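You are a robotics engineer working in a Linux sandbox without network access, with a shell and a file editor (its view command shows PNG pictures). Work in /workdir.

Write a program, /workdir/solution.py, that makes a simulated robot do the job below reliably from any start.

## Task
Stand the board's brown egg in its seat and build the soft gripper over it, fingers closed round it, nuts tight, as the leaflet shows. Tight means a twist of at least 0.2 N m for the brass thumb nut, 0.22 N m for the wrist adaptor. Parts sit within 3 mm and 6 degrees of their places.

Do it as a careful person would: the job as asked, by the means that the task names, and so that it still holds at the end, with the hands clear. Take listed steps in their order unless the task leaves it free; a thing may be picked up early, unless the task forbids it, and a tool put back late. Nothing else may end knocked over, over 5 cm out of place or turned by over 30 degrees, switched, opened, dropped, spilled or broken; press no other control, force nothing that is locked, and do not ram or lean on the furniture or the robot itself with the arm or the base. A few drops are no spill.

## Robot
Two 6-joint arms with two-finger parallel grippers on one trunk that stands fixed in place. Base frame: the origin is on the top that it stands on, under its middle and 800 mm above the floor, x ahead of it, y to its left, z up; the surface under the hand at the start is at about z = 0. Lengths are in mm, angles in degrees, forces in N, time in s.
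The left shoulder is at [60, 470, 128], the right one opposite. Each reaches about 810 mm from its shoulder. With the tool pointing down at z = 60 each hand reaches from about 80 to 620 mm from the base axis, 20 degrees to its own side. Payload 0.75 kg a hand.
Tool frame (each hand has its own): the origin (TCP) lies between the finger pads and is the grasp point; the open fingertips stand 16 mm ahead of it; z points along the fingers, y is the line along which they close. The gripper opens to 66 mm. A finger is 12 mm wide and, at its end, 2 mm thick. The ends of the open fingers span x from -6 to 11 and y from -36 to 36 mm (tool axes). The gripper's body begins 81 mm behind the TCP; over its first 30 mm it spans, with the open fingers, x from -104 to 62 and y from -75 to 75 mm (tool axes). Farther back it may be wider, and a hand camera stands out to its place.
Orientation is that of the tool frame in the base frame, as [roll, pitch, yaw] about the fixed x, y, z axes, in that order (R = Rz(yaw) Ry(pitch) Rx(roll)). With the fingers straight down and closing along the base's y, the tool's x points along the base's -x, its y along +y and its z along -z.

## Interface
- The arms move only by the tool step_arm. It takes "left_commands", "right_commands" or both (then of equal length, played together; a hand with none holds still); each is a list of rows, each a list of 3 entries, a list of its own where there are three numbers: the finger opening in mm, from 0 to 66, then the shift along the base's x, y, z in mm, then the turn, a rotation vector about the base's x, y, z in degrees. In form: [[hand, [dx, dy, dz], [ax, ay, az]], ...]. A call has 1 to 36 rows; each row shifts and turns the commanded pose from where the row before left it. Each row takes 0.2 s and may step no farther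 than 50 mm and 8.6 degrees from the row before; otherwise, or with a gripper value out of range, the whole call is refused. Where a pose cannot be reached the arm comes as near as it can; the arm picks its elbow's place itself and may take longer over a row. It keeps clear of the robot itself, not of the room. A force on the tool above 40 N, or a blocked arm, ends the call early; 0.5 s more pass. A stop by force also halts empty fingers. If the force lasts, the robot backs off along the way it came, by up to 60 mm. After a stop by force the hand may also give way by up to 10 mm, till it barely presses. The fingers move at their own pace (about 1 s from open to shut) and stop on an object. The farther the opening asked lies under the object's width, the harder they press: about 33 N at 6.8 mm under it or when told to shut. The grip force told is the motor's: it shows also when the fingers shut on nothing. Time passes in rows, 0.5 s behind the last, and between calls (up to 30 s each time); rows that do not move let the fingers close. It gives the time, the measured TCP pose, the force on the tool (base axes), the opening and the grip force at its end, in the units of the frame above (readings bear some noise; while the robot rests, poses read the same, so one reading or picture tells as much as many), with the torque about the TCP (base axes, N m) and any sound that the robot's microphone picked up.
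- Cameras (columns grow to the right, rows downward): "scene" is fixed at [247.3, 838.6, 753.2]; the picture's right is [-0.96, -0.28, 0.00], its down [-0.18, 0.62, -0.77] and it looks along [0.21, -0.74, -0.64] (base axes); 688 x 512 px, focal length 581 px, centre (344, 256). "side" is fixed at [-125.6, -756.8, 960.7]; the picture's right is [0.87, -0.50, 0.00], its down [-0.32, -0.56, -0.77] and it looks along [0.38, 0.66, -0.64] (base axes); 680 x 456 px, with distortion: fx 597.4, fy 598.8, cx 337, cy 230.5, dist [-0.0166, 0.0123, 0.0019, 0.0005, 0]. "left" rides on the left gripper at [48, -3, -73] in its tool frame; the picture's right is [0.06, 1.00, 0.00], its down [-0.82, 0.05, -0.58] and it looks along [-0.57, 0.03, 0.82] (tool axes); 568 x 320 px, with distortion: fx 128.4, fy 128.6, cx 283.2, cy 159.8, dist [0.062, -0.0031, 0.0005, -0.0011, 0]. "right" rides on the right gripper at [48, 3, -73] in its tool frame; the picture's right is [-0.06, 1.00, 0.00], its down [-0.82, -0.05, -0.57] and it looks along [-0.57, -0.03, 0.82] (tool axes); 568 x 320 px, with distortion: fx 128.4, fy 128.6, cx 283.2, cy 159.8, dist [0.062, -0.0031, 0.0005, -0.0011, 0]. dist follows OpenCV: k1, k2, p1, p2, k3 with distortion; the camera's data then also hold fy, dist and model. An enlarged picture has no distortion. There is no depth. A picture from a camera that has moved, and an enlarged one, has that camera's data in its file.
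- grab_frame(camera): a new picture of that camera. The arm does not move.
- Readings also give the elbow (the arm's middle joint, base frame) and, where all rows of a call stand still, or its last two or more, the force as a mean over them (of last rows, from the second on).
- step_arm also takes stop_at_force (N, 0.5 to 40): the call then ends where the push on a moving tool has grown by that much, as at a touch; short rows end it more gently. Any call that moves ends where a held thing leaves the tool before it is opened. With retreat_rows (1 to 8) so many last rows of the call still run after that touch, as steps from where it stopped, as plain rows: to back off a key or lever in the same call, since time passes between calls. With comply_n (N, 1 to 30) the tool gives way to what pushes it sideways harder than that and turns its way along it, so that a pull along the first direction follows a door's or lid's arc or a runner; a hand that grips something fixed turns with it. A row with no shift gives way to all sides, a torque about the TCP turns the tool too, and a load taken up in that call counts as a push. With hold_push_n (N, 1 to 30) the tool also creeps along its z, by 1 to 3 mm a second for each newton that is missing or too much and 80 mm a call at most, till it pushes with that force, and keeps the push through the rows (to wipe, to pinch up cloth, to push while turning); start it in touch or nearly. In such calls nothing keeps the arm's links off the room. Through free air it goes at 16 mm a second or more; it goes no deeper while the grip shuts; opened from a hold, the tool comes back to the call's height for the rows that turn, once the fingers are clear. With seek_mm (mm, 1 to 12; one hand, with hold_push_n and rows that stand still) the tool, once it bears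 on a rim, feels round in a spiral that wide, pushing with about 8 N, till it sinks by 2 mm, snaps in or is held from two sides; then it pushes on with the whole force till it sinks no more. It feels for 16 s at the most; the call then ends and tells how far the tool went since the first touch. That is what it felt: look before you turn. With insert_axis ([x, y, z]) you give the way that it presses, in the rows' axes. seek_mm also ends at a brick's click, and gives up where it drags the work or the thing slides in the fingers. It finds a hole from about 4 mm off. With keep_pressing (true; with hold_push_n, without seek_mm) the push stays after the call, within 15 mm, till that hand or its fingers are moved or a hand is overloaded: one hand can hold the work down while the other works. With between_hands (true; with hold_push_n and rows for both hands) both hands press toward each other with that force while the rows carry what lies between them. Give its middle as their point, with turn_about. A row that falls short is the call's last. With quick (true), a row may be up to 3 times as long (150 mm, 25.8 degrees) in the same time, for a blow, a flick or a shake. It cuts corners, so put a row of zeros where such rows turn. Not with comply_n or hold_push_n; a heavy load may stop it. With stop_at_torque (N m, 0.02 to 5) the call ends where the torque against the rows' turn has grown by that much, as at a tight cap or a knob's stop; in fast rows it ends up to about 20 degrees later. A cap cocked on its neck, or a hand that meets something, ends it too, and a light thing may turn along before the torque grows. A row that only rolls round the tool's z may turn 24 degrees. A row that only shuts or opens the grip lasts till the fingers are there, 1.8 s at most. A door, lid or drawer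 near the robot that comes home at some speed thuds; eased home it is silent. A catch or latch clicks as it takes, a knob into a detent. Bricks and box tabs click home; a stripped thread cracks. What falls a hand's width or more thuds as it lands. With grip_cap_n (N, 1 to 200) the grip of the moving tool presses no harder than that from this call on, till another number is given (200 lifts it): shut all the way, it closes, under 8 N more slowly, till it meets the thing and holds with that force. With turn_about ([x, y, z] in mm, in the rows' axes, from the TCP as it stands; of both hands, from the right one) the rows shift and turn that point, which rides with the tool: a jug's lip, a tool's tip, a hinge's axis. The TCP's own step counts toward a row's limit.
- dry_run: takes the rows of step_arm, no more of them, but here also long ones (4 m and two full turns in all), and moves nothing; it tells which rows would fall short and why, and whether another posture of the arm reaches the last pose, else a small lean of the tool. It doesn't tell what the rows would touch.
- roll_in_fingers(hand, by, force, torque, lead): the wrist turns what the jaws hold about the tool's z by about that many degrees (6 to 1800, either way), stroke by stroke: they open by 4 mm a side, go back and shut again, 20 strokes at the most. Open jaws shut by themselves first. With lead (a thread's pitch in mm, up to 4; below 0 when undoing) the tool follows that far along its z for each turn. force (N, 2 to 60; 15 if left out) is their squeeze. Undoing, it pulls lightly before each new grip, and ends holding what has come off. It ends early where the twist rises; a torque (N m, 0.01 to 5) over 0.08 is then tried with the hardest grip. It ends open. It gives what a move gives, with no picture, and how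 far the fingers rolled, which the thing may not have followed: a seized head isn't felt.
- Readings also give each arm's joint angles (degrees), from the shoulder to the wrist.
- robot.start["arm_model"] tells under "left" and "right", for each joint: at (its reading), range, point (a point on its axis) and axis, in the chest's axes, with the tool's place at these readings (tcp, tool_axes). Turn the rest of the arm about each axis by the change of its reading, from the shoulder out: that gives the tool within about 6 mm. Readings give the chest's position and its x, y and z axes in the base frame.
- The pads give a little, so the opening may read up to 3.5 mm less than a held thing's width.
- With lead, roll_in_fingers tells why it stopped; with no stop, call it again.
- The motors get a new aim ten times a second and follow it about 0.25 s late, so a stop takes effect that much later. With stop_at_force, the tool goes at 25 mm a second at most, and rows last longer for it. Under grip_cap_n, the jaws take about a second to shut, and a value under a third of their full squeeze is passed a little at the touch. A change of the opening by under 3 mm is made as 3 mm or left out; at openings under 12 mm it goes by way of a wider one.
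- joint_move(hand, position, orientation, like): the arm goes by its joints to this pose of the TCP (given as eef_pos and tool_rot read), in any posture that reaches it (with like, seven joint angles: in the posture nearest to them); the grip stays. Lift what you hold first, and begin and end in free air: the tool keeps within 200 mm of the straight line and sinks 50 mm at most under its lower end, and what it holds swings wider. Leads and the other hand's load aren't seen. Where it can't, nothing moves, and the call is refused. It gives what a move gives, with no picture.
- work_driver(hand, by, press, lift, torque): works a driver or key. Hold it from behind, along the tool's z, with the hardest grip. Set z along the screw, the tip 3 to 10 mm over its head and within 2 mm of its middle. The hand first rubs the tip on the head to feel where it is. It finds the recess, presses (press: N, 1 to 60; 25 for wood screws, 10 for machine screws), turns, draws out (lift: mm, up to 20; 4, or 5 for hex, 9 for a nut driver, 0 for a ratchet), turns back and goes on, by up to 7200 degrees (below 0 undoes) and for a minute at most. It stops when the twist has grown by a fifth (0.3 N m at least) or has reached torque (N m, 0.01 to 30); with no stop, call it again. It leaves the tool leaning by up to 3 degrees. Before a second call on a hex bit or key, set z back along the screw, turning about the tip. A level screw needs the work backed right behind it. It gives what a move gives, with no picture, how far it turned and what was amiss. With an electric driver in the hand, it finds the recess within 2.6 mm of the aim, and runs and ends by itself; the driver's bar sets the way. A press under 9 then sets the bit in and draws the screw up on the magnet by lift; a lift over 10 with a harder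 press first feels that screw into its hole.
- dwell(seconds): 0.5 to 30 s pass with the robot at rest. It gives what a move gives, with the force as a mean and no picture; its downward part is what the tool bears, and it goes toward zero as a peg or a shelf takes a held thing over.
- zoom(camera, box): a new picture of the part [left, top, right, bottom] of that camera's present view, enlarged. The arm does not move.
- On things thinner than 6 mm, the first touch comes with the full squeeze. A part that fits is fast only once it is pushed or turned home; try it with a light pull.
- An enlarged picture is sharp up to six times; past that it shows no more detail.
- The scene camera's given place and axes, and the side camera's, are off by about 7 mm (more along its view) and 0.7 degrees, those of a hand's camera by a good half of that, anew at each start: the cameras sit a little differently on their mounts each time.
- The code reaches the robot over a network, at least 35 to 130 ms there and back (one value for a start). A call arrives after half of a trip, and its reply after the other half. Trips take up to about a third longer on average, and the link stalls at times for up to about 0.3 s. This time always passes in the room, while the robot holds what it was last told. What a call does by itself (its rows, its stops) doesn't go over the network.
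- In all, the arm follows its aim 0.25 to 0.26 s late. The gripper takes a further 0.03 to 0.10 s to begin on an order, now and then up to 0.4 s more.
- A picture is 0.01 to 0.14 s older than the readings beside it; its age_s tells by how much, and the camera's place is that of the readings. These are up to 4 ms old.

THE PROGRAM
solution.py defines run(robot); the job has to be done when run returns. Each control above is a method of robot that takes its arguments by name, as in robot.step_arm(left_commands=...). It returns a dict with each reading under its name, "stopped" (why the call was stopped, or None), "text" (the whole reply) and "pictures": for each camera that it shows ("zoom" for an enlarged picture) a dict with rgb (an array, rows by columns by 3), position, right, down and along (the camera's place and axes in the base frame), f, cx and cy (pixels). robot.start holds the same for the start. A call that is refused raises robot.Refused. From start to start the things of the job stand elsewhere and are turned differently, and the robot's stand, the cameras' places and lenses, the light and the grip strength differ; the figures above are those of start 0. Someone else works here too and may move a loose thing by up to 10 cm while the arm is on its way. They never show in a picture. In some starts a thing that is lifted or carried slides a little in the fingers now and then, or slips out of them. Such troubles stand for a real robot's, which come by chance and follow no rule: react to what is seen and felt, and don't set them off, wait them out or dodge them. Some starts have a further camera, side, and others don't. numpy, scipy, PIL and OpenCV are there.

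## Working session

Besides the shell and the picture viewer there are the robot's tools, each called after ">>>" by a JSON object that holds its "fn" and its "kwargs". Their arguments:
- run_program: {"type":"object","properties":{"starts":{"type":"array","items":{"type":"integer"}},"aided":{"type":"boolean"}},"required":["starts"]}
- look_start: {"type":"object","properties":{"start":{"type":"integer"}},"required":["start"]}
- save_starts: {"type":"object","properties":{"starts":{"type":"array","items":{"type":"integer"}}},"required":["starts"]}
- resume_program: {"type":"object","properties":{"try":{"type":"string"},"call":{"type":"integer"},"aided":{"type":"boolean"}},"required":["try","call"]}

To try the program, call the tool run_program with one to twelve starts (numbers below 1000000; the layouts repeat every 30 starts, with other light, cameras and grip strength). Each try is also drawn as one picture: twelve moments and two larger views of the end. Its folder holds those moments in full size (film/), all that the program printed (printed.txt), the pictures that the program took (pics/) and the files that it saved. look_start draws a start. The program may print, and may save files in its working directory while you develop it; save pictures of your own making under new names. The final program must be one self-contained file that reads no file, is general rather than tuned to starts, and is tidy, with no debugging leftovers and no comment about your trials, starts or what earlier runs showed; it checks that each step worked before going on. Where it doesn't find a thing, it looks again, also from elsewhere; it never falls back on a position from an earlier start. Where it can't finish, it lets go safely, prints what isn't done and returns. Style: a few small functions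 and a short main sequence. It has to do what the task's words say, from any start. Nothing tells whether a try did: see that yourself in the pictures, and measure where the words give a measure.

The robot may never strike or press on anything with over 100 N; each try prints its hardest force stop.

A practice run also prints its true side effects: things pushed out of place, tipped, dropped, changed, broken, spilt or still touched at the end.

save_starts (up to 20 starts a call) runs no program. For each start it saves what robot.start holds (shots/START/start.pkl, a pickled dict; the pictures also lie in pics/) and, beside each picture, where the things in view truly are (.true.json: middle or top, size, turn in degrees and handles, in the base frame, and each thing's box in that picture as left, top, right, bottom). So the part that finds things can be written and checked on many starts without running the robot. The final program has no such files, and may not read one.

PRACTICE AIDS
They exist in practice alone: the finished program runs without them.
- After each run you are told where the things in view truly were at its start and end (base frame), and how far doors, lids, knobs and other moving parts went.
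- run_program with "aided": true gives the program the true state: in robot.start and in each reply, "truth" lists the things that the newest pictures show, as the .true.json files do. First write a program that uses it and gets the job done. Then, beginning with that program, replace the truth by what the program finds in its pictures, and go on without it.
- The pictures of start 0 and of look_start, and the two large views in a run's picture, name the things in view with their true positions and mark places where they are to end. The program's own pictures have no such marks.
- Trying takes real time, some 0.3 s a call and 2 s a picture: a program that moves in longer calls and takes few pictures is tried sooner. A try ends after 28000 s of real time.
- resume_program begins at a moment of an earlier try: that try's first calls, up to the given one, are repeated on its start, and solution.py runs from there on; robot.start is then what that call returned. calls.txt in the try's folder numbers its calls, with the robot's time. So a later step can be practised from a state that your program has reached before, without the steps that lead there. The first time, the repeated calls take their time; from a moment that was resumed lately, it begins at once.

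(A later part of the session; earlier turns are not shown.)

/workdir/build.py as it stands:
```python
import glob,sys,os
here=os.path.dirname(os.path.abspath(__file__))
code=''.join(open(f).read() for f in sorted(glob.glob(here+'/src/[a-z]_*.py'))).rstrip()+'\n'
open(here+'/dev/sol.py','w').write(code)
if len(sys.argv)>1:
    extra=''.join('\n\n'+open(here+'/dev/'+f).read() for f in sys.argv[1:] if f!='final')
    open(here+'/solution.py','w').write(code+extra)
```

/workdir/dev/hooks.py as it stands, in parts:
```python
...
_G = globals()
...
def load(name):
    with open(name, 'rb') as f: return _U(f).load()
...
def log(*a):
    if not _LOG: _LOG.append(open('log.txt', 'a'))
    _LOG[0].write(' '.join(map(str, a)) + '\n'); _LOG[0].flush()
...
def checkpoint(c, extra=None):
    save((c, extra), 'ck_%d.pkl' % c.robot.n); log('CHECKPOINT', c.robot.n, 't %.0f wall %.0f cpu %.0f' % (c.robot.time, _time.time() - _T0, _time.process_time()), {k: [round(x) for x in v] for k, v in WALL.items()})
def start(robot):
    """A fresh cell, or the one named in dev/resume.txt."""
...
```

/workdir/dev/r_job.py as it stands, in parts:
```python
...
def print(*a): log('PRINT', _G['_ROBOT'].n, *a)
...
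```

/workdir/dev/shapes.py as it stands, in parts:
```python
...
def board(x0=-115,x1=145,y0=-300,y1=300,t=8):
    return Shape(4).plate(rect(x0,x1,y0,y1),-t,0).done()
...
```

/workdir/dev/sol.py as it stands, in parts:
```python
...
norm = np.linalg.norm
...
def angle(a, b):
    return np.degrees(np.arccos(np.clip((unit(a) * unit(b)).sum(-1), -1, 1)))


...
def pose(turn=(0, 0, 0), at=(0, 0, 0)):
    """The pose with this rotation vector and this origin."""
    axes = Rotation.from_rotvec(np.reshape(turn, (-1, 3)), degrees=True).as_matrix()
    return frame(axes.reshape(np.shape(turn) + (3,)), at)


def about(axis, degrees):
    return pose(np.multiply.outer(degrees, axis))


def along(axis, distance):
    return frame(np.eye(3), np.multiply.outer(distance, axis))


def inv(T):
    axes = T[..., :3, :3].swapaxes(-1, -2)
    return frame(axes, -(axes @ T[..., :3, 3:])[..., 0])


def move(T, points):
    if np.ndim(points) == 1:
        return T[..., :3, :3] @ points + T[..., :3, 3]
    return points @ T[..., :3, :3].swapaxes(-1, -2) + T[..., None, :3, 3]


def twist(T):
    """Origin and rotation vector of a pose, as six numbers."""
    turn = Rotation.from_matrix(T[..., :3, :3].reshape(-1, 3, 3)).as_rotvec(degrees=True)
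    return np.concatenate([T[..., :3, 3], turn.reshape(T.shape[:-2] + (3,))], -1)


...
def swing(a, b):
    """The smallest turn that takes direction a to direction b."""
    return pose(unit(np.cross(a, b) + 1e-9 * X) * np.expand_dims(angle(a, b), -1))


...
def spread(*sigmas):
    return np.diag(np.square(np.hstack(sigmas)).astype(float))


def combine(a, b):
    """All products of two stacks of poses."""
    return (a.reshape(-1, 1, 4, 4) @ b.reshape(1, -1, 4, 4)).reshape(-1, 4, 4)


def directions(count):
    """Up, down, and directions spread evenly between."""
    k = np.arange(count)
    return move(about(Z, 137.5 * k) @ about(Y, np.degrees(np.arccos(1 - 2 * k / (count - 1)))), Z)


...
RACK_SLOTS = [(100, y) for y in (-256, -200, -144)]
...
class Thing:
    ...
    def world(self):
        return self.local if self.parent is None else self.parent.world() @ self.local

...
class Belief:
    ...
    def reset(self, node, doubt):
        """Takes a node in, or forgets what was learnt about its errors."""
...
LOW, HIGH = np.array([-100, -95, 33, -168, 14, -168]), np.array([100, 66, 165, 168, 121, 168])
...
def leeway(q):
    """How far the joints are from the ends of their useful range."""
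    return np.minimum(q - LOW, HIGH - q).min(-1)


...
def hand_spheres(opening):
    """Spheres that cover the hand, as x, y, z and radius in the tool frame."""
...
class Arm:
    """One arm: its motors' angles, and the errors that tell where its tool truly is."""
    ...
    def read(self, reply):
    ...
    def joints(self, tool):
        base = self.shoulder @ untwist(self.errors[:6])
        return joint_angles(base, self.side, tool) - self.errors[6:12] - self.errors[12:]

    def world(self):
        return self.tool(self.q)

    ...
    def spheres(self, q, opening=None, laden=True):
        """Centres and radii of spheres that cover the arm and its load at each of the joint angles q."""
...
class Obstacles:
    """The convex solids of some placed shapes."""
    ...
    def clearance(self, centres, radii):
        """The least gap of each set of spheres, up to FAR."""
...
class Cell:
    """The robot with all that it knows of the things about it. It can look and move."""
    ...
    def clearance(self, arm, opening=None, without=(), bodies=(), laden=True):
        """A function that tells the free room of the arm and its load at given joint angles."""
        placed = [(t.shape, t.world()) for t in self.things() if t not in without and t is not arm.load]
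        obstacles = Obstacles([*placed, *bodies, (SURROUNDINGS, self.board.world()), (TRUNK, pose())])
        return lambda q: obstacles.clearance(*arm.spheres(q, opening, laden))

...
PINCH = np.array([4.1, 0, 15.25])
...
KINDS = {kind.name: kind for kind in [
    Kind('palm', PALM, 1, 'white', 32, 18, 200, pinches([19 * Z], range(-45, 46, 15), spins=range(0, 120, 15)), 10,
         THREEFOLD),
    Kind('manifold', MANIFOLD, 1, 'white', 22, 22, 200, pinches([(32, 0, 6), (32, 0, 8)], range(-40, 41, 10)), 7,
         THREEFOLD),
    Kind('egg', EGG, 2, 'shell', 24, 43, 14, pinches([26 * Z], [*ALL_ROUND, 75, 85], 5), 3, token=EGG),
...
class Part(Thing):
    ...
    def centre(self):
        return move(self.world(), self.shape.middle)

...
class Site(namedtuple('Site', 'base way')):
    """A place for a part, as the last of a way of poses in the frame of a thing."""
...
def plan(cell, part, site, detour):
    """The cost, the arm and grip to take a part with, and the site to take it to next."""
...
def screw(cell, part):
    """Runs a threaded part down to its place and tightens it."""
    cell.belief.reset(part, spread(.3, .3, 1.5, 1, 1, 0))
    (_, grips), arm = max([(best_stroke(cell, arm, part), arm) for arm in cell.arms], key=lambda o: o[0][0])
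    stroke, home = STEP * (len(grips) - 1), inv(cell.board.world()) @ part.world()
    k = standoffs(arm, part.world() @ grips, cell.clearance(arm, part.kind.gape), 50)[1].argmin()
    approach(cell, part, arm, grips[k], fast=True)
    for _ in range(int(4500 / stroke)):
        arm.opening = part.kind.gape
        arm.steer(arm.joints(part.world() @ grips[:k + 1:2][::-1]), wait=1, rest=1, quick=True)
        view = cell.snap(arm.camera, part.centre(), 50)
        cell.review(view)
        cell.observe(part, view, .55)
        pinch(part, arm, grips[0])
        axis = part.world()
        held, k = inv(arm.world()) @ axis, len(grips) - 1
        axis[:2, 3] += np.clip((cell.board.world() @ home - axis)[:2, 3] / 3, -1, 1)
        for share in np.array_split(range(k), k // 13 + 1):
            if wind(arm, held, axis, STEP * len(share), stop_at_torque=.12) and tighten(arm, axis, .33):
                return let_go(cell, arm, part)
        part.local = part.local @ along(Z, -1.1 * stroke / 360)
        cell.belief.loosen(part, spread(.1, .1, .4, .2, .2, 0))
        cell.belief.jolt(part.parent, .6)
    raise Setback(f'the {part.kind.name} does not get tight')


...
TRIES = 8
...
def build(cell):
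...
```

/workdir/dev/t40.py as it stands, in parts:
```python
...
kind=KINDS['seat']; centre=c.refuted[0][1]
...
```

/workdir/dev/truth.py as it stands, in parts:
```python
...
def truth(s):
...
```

```bash
cd /workdir/dev; cat truth.py; for s in 0 1; do head -1 /tmp/mock$s/log.txt; grep -E "^(FIT|easiest|confirm)" /tmp/mock$s/log.txt | cut -c1-170 | grep -v finger; done; python3 - <<'E'
from truth import truth
o,t=truth(1)
for x in t: print(x)
E
```

```text
import json,glob
import numpy as np
PARTS=['egg seat','test egg','gripper palm','bellows finger','seal ring','air manifold','brass thumb nut','wrist adaptor','inlet coupling','trial stand']
def truth(s):
    th={}
    for f in glob.glob(f'/workdir/shots/{s%30}/pics/*.true.json'):
        for t in json.load(open(f))['things']: th[t['name'],tuple(t['centre'])]=t
    th=list(th.values())
    st=[t for t in th if t['name']=='trial stand']
    if st: o=np.array([st[0]['centre'][0]-16,st[0]['centre'][1],0.])
    else:
        f=[t['centre'] for t in th if t['name']=='bellows finger']; o=np.array([f[0][0]-97,np.mean(f,0)[1]+200,0.])
    return np.round(o/10)*10,th
look_round calls 2-36 t 64 cpu 3.3 seat [-141.  105.   -5.] tilt 83; egg [-18. 262.  28.] tilt 0; palm [120.3 260.7   6. ] tilt 0; ring [ 158. -256.   -2.] tilt 90; ring [  53. -122.    5.] tilt 0; ring [-78.  84.   5.] tilt 0; manifold [ -80.  -154.8    6. ] tilt 0; nut [-13. 176.   7.] tilt 0; nut [-65. 184.   7.] tilt 0; nut [-97. -34.   7.] tilt 0; adaptor [ -58.  -294.    15.5] tilt 0; coupling [-166.8  160.7  -15.8] tilt 88
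FIT seat 1
confirm seat calls 36-42 t 72 cpu 0.3 [-141.  105.   -5.] tilt 83
easiest calls 42-42 t 72 cpu 0.2 seat [-141.  105.   -5.] tilt 83 left theta 70 tilt 32 rest None
confirm seat calls 82-88 t 112 cpu 0.1 [-94.9  29.8  18.1] tilt 90
easiest calls 88-88 t 112 cpu 0.2 seat [-94.9  29.8  18.1] tilt 90 left theta 70 tilt 25 rest None
FIT egg 1
confirm egg calls 139-145 t 168 cpu 0.2 [-18. 262.  28.] tilt 0
easiest calls 145-145 t 168 cpu 5.0 egg [-18. 262.  28.] tilt 0 left theta 30 tilt 30 rest [ 85.   91.5  21.5 -69.3  69.3  69.3]
confirm egg calls 178-184 t 210 cpu 0.2 [ 85.1 119.8  21.8] tilt 90
easiest calls 184-184 t 210 cpu 0.2 egg [ 85.1 119.8  21.8] tilt 90 left theta 75 tilt 15 rest None
FIT palm 1
confirm palm calls 226-232 t 261 cpu 0.2 [120.3 260.7   6. ] tilt 0
easiest calls 232-232 t 261 cpu 0.1 palm [120.3 260.7   6. ] tilt 0 left theta 15 tilt 15 rest None
FIT ring 1
easiest calls 544-544 t 511 cpu 1.8 ring [-78.  84.   5.] tilt 0 left theta 20 tilt 20 rest None
confirm ring calls 544-551 t 523 cpu 0.3 [-78.  84.   5.] tilt 0
easiest calls 551-551 t 523 cpu 0.7 ring [-78.  84.   5.] tilt 0 left theta 20 tilt 20 rest None
FIT ring 2
easiest calls 602-602 t 574 cpu 0.6 ring [  53. -122.    5.] tilt 0 right theta 50 tilt 50 rest None
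confirm ring calls 602-609 t 593 cpu 0.2 [  53. -122.    5.] tilt 0
easiest calls 609-609 t 593 cpu 0.3 ring [  53. -122.    5.] tilt 0 right theta 50 tilt 50 rest None
FIT ring 3
confirm ring calls 660-666 t 644 cpu 0.1 [ 158. -256.   -2.] tilt 90
easiest calls 666-666 SETBACK no hand gets at the ring
easiest calls 670-670 SETBACK no hand gets at the ring
FIT manifold 1
confirm manifold calls 674-680 t 654 cpu 0.3 [ -80.  -154.8    6. ] tilt 0
easiest calls 680-680 t 654 cpu 0.1 manifold [ -80.  -154.8    6. ] tilt 0 left theta 10 tilt 10 rest None
FIT adaptor 1
confirm adaptor calls 732-738 t 711 cpu 0.2 [ -58.  -294.    15.5] tilt 0
easiest calls 738-738 t 711 cpu 0.4 adaptor [ -58.  -294.    15.5] tilt 0 left theta 40 tilt 40 rest None
FIT coupling 1
confirm coupling calls 859-865 t 906 cpu 0.2 [-166.8  160.7  -15.8] tilt 88
easiest calls 865-865 t 906 cpu 0.2 coupling [-166.8  160.7  -15.8] tilt 88 left theta 80 tilt 8 rest None
look_round calls 2-34 t 55 cpu 3.2 seat [-143.   31.   -5.] tilt 90; egg [-287.  232.   -3.] tilt 100; palm [153.6 198.9   6. ] tilt 0; ring [-20. 204.   5.] tilt 0; ring [  37. -149.    5.] tilt 0; ring [ 142. -144.    5.] tilt 0; manifold [   9.3 -293.7    6. ] tilt 0; nut [-13. 260.   7.] tilt 0; nut [118.  90.   7.] tilt 0; nut [-91. 113.   7.] tilt 0; adaptor [-113.5 -336.    -2. ] tilt 90; coupling [-23.  101.3   7. ] tilt 90
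FIT seat 1
confirm seat calls 34-40 t 61 cpu 0.1 [-143.   31.   -5.] tilt 90
easiest calls 40-40 t 61 cpu 0.2 seat [-143.   31.   -5.] tilt 90 left theta 70 tilt 36 rest None
FIT egg 1
confirm egg calls 93-99 t 129 cpu 0.4 [-287.  232.   -3.] tilt 100
easiest calls 99-99 t 129 cpu 0.1 egg [-287.  232.   -3.] tilt 100 left theta 80 tilt 25 rest None
FIT palm 1
confirm palm calls 139-145 t 171 cpu 0.1 [153.6 198.9   6. ] tilt 0
easiest calls 145-145 t 171 cpu 0.1 palm [153.6 198.9   6. ] tilt 0 left theta 30 tilt 30 rest None
FIT ring 1
easiest calls 425-425 t 396 cpu 1.7 ring [-20. 204.   5.] tilt 0 left theta 20 tilt 20 rest None
confirm ring calls 425-432 t 411 cpu 0.4 [-20. 204.   5.] tilt 0
easiest calls 432-432 t 411 cpu 0.7 ring [-20. 204.   5.] tilt 0 left theta 20 tilt 20 rest None
FIT ring 2
easiest calls 482-482 t 454 cpu 0.9 ring [  37. -149.    5.] tilt 0 right theta 30 tilt 30 rest None
confirm ring calls 482-489 t 467 cpu 0.1 [  37. -149.    5.] tilt 0
easiest calls 489-489 t 467 cpu 0.5 ring [  37. -149.    5.] tilt 0 right theta 30 tilt 30 rest None
FIT ring 3
confirm ring calls 541-547 t 518 cpu 0.1 [ 142. -144.    5.] tilt 0
easiest calls 547-547 SETBACK no hand gets at the ring
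easiest calls 551-551 SETBACK no hand gets at the ring
FIT manifold 1
confirm manifold calls 555-561 t 527 cpu 0.3 [   9.3 -293.7    6. ] tilt 0
easiest calls 561-561 t 527 cpu 0.1 manifold [   9.3 -293.7    6. ] tilt 0 right theta 30 tilt 30 rest None
FIT adaptor 1
confirm adaptor calls 607-613 t 580 cpu 0.2 [-113.5 -336.    -2. ] tilt 90
easiest calls 613-613 t 580 cpu 0.2 adaptor [-113.5 -336.    -2. ] tilt 90 right theta 50 tilt 42 rest None
FIT coupling 1
confirm coupling calls 790-796 t 814 cpu 0.6 [-23.  101.3   7. ] tilt 90
easiest calls 796-796 SETBACK no hand gets at the coupling
easiest calls 800-800 SETBACK no hand gets at the coupling
{'name': 'egg seat', 'centre': [217.0, 31.0, 18.0], 'size': [36.0, 36.0, 28.0], 'yaw': 91.0, 'tilt': 90, 'foot_top_z': [-3.0, 39.0], 'box': [276, 39, 297, 61]}
{'name': 'test egg', 'centre': [73.0, 232.0, 20.0], 'size': [43.0, 43.0, 57.0], 'yaw': -135.0, 'tilt': 100, 'foot_top_z': [-13.0, 53.0]}
{'name': 'gripper palm', 'centre': [501.0, 202.0, 52.0], 'size': [145.0, 138.0, 58.0], 'yaw': 166.0, 'tilt': 0, 'foot_top_z': [23.0, 81.0], 'box': [315, 165, 331, 185]}
{'name': 'bellows finger', 'centre': [456.0, -144.0, 109.0], 'size': [29.0, 28.0, 142.0], 'yaw': 0.0, 'tilt': 0, 'foot_top_z': [38.0, 180.0]}
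{'name': 'seal ring', 'centre': [340.0, 204.0, 28.0], 'size': [16.0, 16.0, 10.0], 'yaw': 77.0, 'tilt': 0, 'foot_top_z': [23.0, 33.0], 'box': [352, 118, 361, 127]}
{'name': 'bellows finger', 'centre': [456.0, -200.0, 109.0], 'size': [29.0, 28.0, 142.0], 'yaw': 0.0, 'tilt': 0, 'foot_top_z': [38.0, 180.0], 'box': [155, 194, 180, 209]}
{'name': 'seal ring', 'centre': [397.0, -149.0, 28.0], 'size': [16.0, 16.0, 10.0], 'yaw': -166.0, 'tilt': 0, 'foot_top_z': [23.0, 33.0], 'box': [208, 136, 216, 142]}
{'name': 'bellows finger', 'centre': [456.0, -256.0, 109.0], 'size': [29.0, 28.0, 142.0], 'yaw': 0.0, 'tilt': 0, 'foot_top_z': [38.0, 180.0]}
{'name': 'seal ring', 'centre': [502.0, -144.0, 28.0], 'size': [16.0, 16.0, 10.0], 'yaw': 51.0, 'tilt': 0, 'foot_top_z': [23.0, 33.0]}
{'name': 'air manifold', 'centre': [376.0, -286.0, 29.0], 'size': [91.0, 82.0, 12.0], 'yaw': 49.0, 'tilt': 0, 'foot_top_z': [23.0, 35.0], 'box': [120, 102, 177, 144]}
{'name': 'brass thumb nut', 'centre': [347.0, 260.0, 30.0], 'size': [26.0, 26.0, 15.0], 'yaw': -90.0, 'tilt': 0, 'foot_top_z': [23.0, 38.0], 'box': [374, 120, 389, 133]}
{'name': 'brass thumb nut', 'centre': [478.0, 90.0, 30.0], 'size': [26.0, 26.0, 15.0], 'yaw': -5.0, 'tilt': 0, 'foot_top_z': [23.0, 38.0], 'box': [297, 163, 306, 172]}
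{'name': 'brass thumb nut', 'centre': [269.0, 113.0, 30.0], 'size': [26.0, 26.0, 15.0], 'yaw': 53.0, 'tilt': 0, 'foot_top_z': [23.0, 38.0], 'box': [320, 79, 334, 95]}
{'name': 'wrist adaptor', 'centre': [253.0, -336.0, 21.0], 'size': [42.0, 42.0, 45.0], 'yaw': 0.0, 'tilt': 90, 'foot_top_z': [-3.0, 45.0], 'box': [42, 39, 103, 75]}
{'name': 'inlet coupling', 'centre': [332.0, 101.0, 30.0], 'size': [16.0, 16.0, 26.0], 'yaw': 3.0, 'tilt': 90, 'foot_top_z': [20.0, 41.0], 'box': [308, 115, 321, 122]}
{'name': 'trial stand', 'centre': [376.0, 0.0, 110.0], 'size': [157.0, 144.0, 174.0], 'yaw': -90.0, 'tilt': 0, 'foot_top_z': [23.0, 196.0], 'box': [213, 102, 313, 207]}
```

```bash
cd /workdir/dev; cat > planall.py <<'E'
"""python3 planall.py starts : planning only, with true places."""
import sys, pickle, time
from sol import *
from truth import truth
np.set_printoptions(suppress=True, linewidth=190, precision=0)
class Fake:
    def __init__(s, start): s.start = start
NAMES = {'egg seat': 'seat', 'test egg': 'egg', 'gripper palm': 'palm', 'seal ring': 'ring', 'air manifold': 'manifold', 'brass thumb nut': 'nut', 'wrist adaptor': 'adaptor', 'inlet coupling': 'coupling'}
def true_pose(kind, t):
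    pts = kind.shape.points
    return pose(at=np.array(t['centre'], float)) @ about(Z, t['yaw']) @ about(Y, t.get('tilt', 0)) @ pose(at=-(pts.min(0) + pts.max(0)) / 2)
def setup(st):
    o, things = truth(st)
    c = Cell(Fake(pickle.load(open('/workdir/shots/%d/start.pkl' % st, 'rb'))))
    c.board.local = pose(at=o + 23 * Z)
    for t in (c.board, c.stand, c.station): c.belief.reset(t, spread(1, 1, 1, .1, .1, .1))
    for slot in RACK_SLOTS: Part(c, KINDS['finger'], c.board.world() @ pose(at=(*slot, 122)))
    for t in things:
        if t['name'] in NAMES: kind = KINDS[NAMES[t['name']]]; Part(c, kind, true_pose(kind, t))
    return c
def where(c, p): return '%s tilt %.0f' % (move(inv(c.board.world()), p.centre()), angle(p.world()[:3, 2], Z))
if __name__ == '__main__':
  import sol
  for st in map(int, sys.argv[1:]):
    c = setup(st); out = []
    def fit(cell, name, base, way, *a, **k):
        site = Site(base, way); parts = [p for p in c.parts if p.kind.name == name and not p.placed]
        if not parts: out.append('no ' + name); return base
        best = min([(plan(c, p, site, False)[0], p) for p in parts], key=lambda o: o[0])
        if best[0] >= 16:
            best = min([(plan(c, p, site, True)[0], p) for p in parts], key=lambda o: o[0]); out.append('%s %.0f%s' % (name, best[0], where(c, best[1]) if best[0] > 30 else ''))
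        p = best[1]; p.parent, p.local, p.placed = base, way[-1], True
        return p
    sol.fit = fit; sol.build(c)
    print(st, '; '.join(out), flush=True)
E
export OMP_NUM_THREADS=1; (python3 planall.py $(seq 0 14) > o0.txt & python3 planall.py $(seq 15 29) > o1.txt; wait); cat o0.txt o1.txt
```

```text
Still running in the background as job /tmp/bash_jobs.1000/b2c7589fe39b (pid 7144).
```

```bash
cd /workdir/dev; cat o0.txt o1.txt; top -bn1 | head -12
```

```text
0 egg 13; finger 14; ring inf[ 158. -256.   -2.] tilt 90
1 ring inf[ 142. -144.    5.] tilt 0; coupling inf[-23. 101.   7.] tilt 90
2 
3 egg 16; ring inf[  73. -317.  -11.] tilt 90; ring inf[111. -77.   5.] tilt 0
4 ring inf[154. -86.  -1.] tilt 33; no ring
5 nut 17
6 finger 13; ring inf[ 142. -213.    5.] tilt 0; ring inf[159. -22.  -2.] tilt 90
7 finger 14; ring inf[ 132. -104.    5.] tilt 0; manifold 12
8 nut 15; ring inf[ 154. -188.   -4.] tilt 0
9 nut 17
10 egg 16; finger 14
11 nut 17; finger 13; ring inf[  79. -313.  -11.] tilt 81
12 finger 13; ring inf[135. -94.   5.] tilt 0
13 
14 seat 14; finger 13; ring inf[127. -64.   5.] tilt 0
15 nut 16; nut inf[155. -74.   2.] tilt 48; finger 13; ring inf[ 154. -129.   -2.] tilt 22
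16 ring 16; ring inf[ 153. -145.    0.] tilt 41
17 adaptor inf[141. -48.  16.] tilt 0
18 finger 13; ring inf[  86. -314.  -11.] tilt 90
19 
20 seat 16
21 ring inf[124. -50.   5.] tilt 0
22 nut 16; ring inf[ 138. -216.    5.] tilt 0; ring inf[ 158. -254.   -2.] tilt 90
23 coupling inf[116.  54.   8.] tilt 90
24 nut 16; finger 13; ring inf[ 136. -241.    5.] tilt 0
25 egg 20; nut 17; ring inf[-126. -274.  -16.] tilt 90
26 ring 14; ring inf[ 153. -257.   -2.] tilt 90; ring inf[-128.  -88.  -16.] tilt 90; manifold 13
top - 14:14:27 up  4:29,  0 users,  load average: 1.58, 1.70, 1.10
Tasks: 84 total, 2 running, 82 sleep, 0 d-sleep, 0 stopped, 0 zombie
%Cpu(s): 48.8 us,  2.4 sy,  0.0 ni, 39.0 id,  0.0 wa,  0.0 hi,  0.0 si,  9.8 st 
MiB Mem :   3984.7 total,   3275.7 free,    553.5 used,    390.4 buff/cache     
MiB Swap:      0.0 total,      0.0 free,      0.0 used.   3431.2 avail Mem 

  PID USER      PR  NI    VIRT    RES    SHR S  %CPU  %MEM     TIME+ COMMAND
 7151 agent     20   0  544136 235676  51680 R  97.4   5.8   7:45.56 python3.13
    1 root      10 -10   66408  14256   9984 S   4.9   0.3   0:57.47 process_a+
    2 root      20   0       0      0      0 S   0.0   0.0   0:00.00 kthreadd
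    3 root      20   0       0      0      0 S   0.0   0.0   0:00.00 pool_work+
    4 root       0 -20       0      0      0 I   0.0   0.0   0:00.00 kworker/R+
```

```bash
cd /workdir/dev; tail -3 o1.txt; cat > t50.py <<'E'
from planall import *
import sol
cases=[(0,'ring',(158,-256)),(1,'ring',(142,-144)),(3,'ring',(111,-77)),(4,'ring',(154,-86)),(6,'ring',(142,-213)),(6,'ring',(159,-22)),(7,'ring',(132,-104)),(8,'ring',(154,-188)),(12,'ring',(135,-94)),(14,'ring',(127,-64)),(15,'nut',(155,-74)),(15,'ring',(154,-129)),(16,'ring',(153,-145)),(17,'adaptor',(141,-48)),(21,'ring',(124,-50)),(22,'ring',(138,-216)),(24,'ring',(136,-241))]
sol.LOW[2]=25
D=directions(700); D=D[D[:,2]<-.05]
R=combine(swing(Z,D),about(Z,np.arange(0,360,10)))
for st,name,xy in cases:
    c=setup(st); p=min([p for p in c.parts if p.kind.name==name],key=lambda p:norm(p.local[:2,3]-xy))
    out=[]
    for built in (0,1):
        if built:
            for f in c.parts[:3]: f.local=about(Z,[180,60,-60][c.parts.index(f)])@pose(at=(40,0,160))
            [q for q in c.parts if q.kind.name=='palm'][0].local=along(Z,152)
        tools=pose(at=p.centre()+1*Z)@R@pose(at=2*Z-PINCH); tilt=np.degrees(np.arcsin(abs(tools[:,2,1])))
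        for arm in c.arms:
            q=arm.joints(tools); ok=leeway(q)>0
            if not ok.any(): continue
            room=np.full(len(q),-99.); room[ok]=c.clearance(arm,p.kind.ajar,[p])(q[ok])
            # clearance from tall things only
            hi=np.full(len(q),-99.)
            cen,rad=arm.spheres(q[ok],p.kind.ajar); keep=np.r_[hand_spheres(round(p.kind.ajar))[:,2]<-20,[True]*6]
            hi[ok]=Obstacles([(t.shape,t.world()) for t in c.things() if t is not p]).clearance(cen[:,keep],rad[keep])
            s=[]
            for lim in (4,15,30,90):
                v=np.where((tilt<lim)&((room>.3)|(lim==90)),hi,-99); k=v.argmax()
                s.append('%3.0f'%v[k] + ('(l%2.0f q3 %2.0f)'%(angle(tools[k,:3,2],-Z),q[k,2]) if v[k]>0 and lim<16 else ''))
            if hi.max()>0: out.append('%s%d '%(arm.name[0],built)+' '.join(s))
    print(st,name,xy,twist(c.board.local)[:2],' | '.join(out),flush=True)
E
OMP_NUM_THREADS=1 python3 t50.py
```

```text
27 nut 17; ring inf[ 157. -250.   -2.] tilt 90
28 
29 nut inf[-131.  236.  -10.] tilt 90
0 ring (158, -256) [360. 100.] r0  12(l42 q3 33)  14(l42 q3 34)  14  16 | r1  12(l42 q3 33)  14(l42 q3 34)  14  16
1 ring (142, -144) [360.   0.] r1 -99 -99 -99   6
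3 ring (111, -77) [310.   0.] l0 -99 -99 -99   8 | r0 -99   1(l20 q3 75)   1   6 | l1 -99 -99 -99   6 | r1 -99 -99 -99   6
4 ring (154, -86) [360.   0.] l0 -99 -99 -99  10 | r0 -99 -99 -99   2 | l1 -99 -99 -99  10 | r1 -99 -99 -99   2
6 ring (142, -213) [360.  50.] r0   6(l49 q3 32)   6(l49 q3 32)   6   9 | r1   6(l49 q3 32)   6(l49 q3 32)   6   9
6 ring (159, -22) [360.  50.] l0  17(l32 q3 45)  18(l21 q3 46)  18  19 | r0 -99   1(l24 q3 27)   1   8 | l1  17(l32 q3 45)  18(l21 q3 46)  18  19 | r1 -99   1(l24 q3 27)   1   1
7 ring (132, -104) [360. 100.] l0   5(l41 q3 60)   5(l41 q3 60)   5  13 | l1   5(l43 q3 38)   5(l43 q3 38)   5  13
8 ring (154, -188) [310.  50.] r0   8(l27 q3 33)   8(l27 q3 33)   8  16 | r1  14(l27 q3 33)  14(l27 q3 33)  14  17
12 ring (135, -94) [360.  50.] l0   5(l36 q3 48)   5(l36 q3 48)   5  15 | l1   1(l36 q3 48)   1(l36 q3 48)   1  12
14 ring (127, -64) [360.  50.] l0   2(l58 q3 60)   2(l25 q3 38)   2  12 | r0 -99   3(l16 q3 31)   3   8 | l1   2(l58 q3 60)   2(l58 q3 60)   2  12
15 nut (155, -74) [360.  50.] l0 -99  14(l29 q3 43)  17  17 | r0 -99 -99 -99   6 | l1 -99  11(l36 q3 44)  17  17
15 ring (154, -129) [360.  50.] l0 -99 -99 -99   0 | r1 -99 -99 -99   2
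16 ring (153, -145) [310.  50.] l0 -99 -99 -99   1 | r0   5(l22 q3 34)  13(l36 q3 41)  13  13 | l1 -99 -99 -99   1 | r1  14(l30 q3 35)  14(l30 q3 35)  15  16
17 adaptor (141, -48) [360.   0.] l0   6(l46 q3 38)  11(l58 q3 42)  11  12 | r0 -99   3(l18 q3 57)   4   4 | l1   6(l46 q3 38)  11(l58 q3 42)  11  12 | r1 -99   1(l18 q3 57)   2   2
21 ring (124, -50) [360. -50.] l0 -99 -99 -99   0 | r0   6(l 4 q3 36)  10(l 4 q3 38)  10  10 | r1   6(l 4 q3 36)  10(l 4 q3 38)  10  10
22 ring (138, -216) [360. -50.] r0   9(l40 q3 44)   9(l40 q3 44)  10  10 | r1   9(l40 q3 44)   9(l40 q3 44)  10  10
24 ring (136, -241) [360.  50.] r0 -99 -99 -99  11 | r1   3(l34 q3 27)   3(l34 q3 27)   3  11
```

>>> {"fn": "look_start", "kwargs": {"start": 24}}

```text
time: 0.0
left_eef_pos: [283.3, 58.9, 286.8]
left_tool_rot: [178.9, -0.6, 179.7]
left_wrist_force: [0.8, 0.3, 0.5]
left_wrist_torque: [0.0, 0.02, 0.01]
left_grip_width: 66.0
left_grip_force: 0.0
left_joint angles: [61.5, 29.8, 0.0, 35.1, 0.0, 116.5, 61.1]
left_elbow: [156.0, 294.2, 358.9]
right_eef_pos: [301.9, -183.0, 259.1]
right_tool_rot: [-179.2, -0.7, -179.7]
right_wrist_force: [-0.3, -0.3, -0.4]
right_wrist_torque: [0.04, -0.03, -0.05]
right_grip_width: 66.0
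right_grip_force: 0.0
right_joint angles: [49.8, 4.2, 0.0, 78.9, 0.1, 98.0, 49.5]
right_elbow: [111.9, -408.0, 423.0]
chest position: [-0.1, 0.1, 128.0]
chest axes: [[1.0, 0.0, 0.0], [0.0, 1.0, 0.0], [0.0, 0.0, 1.0]]
pictures: runs/042_start24/pics/000_scene.png, runs/042_start24/pics/000_right.png, runs/042_start24/pics/000_left.png, runs/042_start24/pics/000_side.png
```

View /workdir/runs/042_start24/pics/000_scene.png

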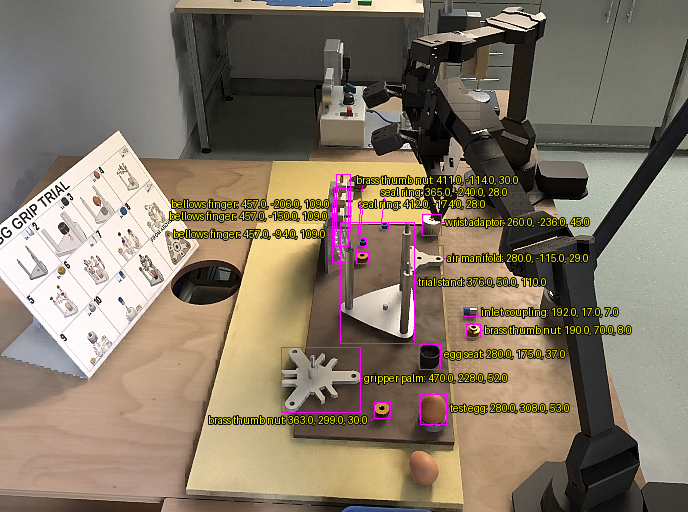

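View /workdir/runs/042_start24/pics/000_side.png

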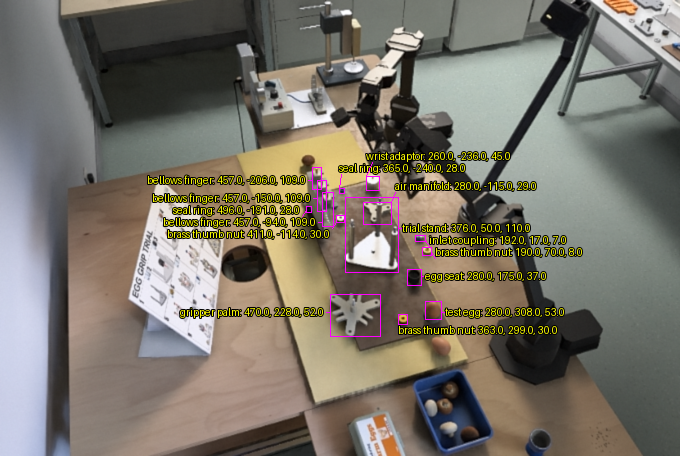

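```bash
cd /workdir/dev; cat > r_job.py <<'E'
VERBOSE = 1; TRIES = 3; SKIP = (); LIMIT = 9999
START = int(''.join(ch for ch in os.getcwd().split('/')[-1].replace('mock', 'start').split('start')[-1].split('_')[0] if ch.isdigit()) or 0)
exec(open('/workdir/dev/config.py').read())
class TimeUp(BaseException): pass
_print = print
def print(*a): log('PRINT', _G['_ROBOT'].n, *a)
_fit2 = fit
def fit(cell, name, base, *a, **k):
    if base is None: return
    try: return _fit2(cell, name, base, *a, **k)
    except Setback as e:
        log('FAILED', e)
        if name == 'palm': raise
_play = Arm.play
def _limited(s, *a, **k):
    if s.robot.time > _G.setdefault('T0', s.robot.time) + LIMIT: raise TimeUp
    r = _play(s, *a, **k)
    if r and 'seek_mm' not in k and 'stop_at_torque' not in k: log('   STOP', s.robot.n, r[:200])
    return r
Arm.play = _limited
def run(robot):
    try:
        c, _ = start(robot); build(c)
    except TimeUp: log('TIME UP')
    except Setback as e: log('ENDED', e)
    except Exception:
        import traceback; log('CRASH', traceback.format_exc())
    checkpoint(CELL)
E
cat > config.py <<'E'
LIMIT = 1400
if START in (61, 63, 76, 85): SKIP = ('finger', 'ring', 'manifold', 'adaptor', 'coupling')
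elif START in (62, 69, 73, 79): SKIP = ('nut',)
else: SKIP = ('nut', 'seat', 'egg')
KINDS['egg'].squeeze = {61: 14, 63: 18, 76: 24, 85: 33, 62: 18, 69: 24, 73: 14, 79: 200}.get(START, 14)
KINDS['ring'].squeeze = {62: 5, 65: 5, 69: 8, 70: 8, 73: 12, 79: 12, 80: 20, 88: 20}.get(START, 12)
E
cd ..; python3 build.py hooks.py r_job.py; (for i in $(seq 1 240); do echo "$(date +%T) $(free -m | awk '/Mem/{print $3}') $(pgrep -c python)"; sleep 20; done > /tmp/mem.txt 2>&1 &)
```

```text
(no output)
```

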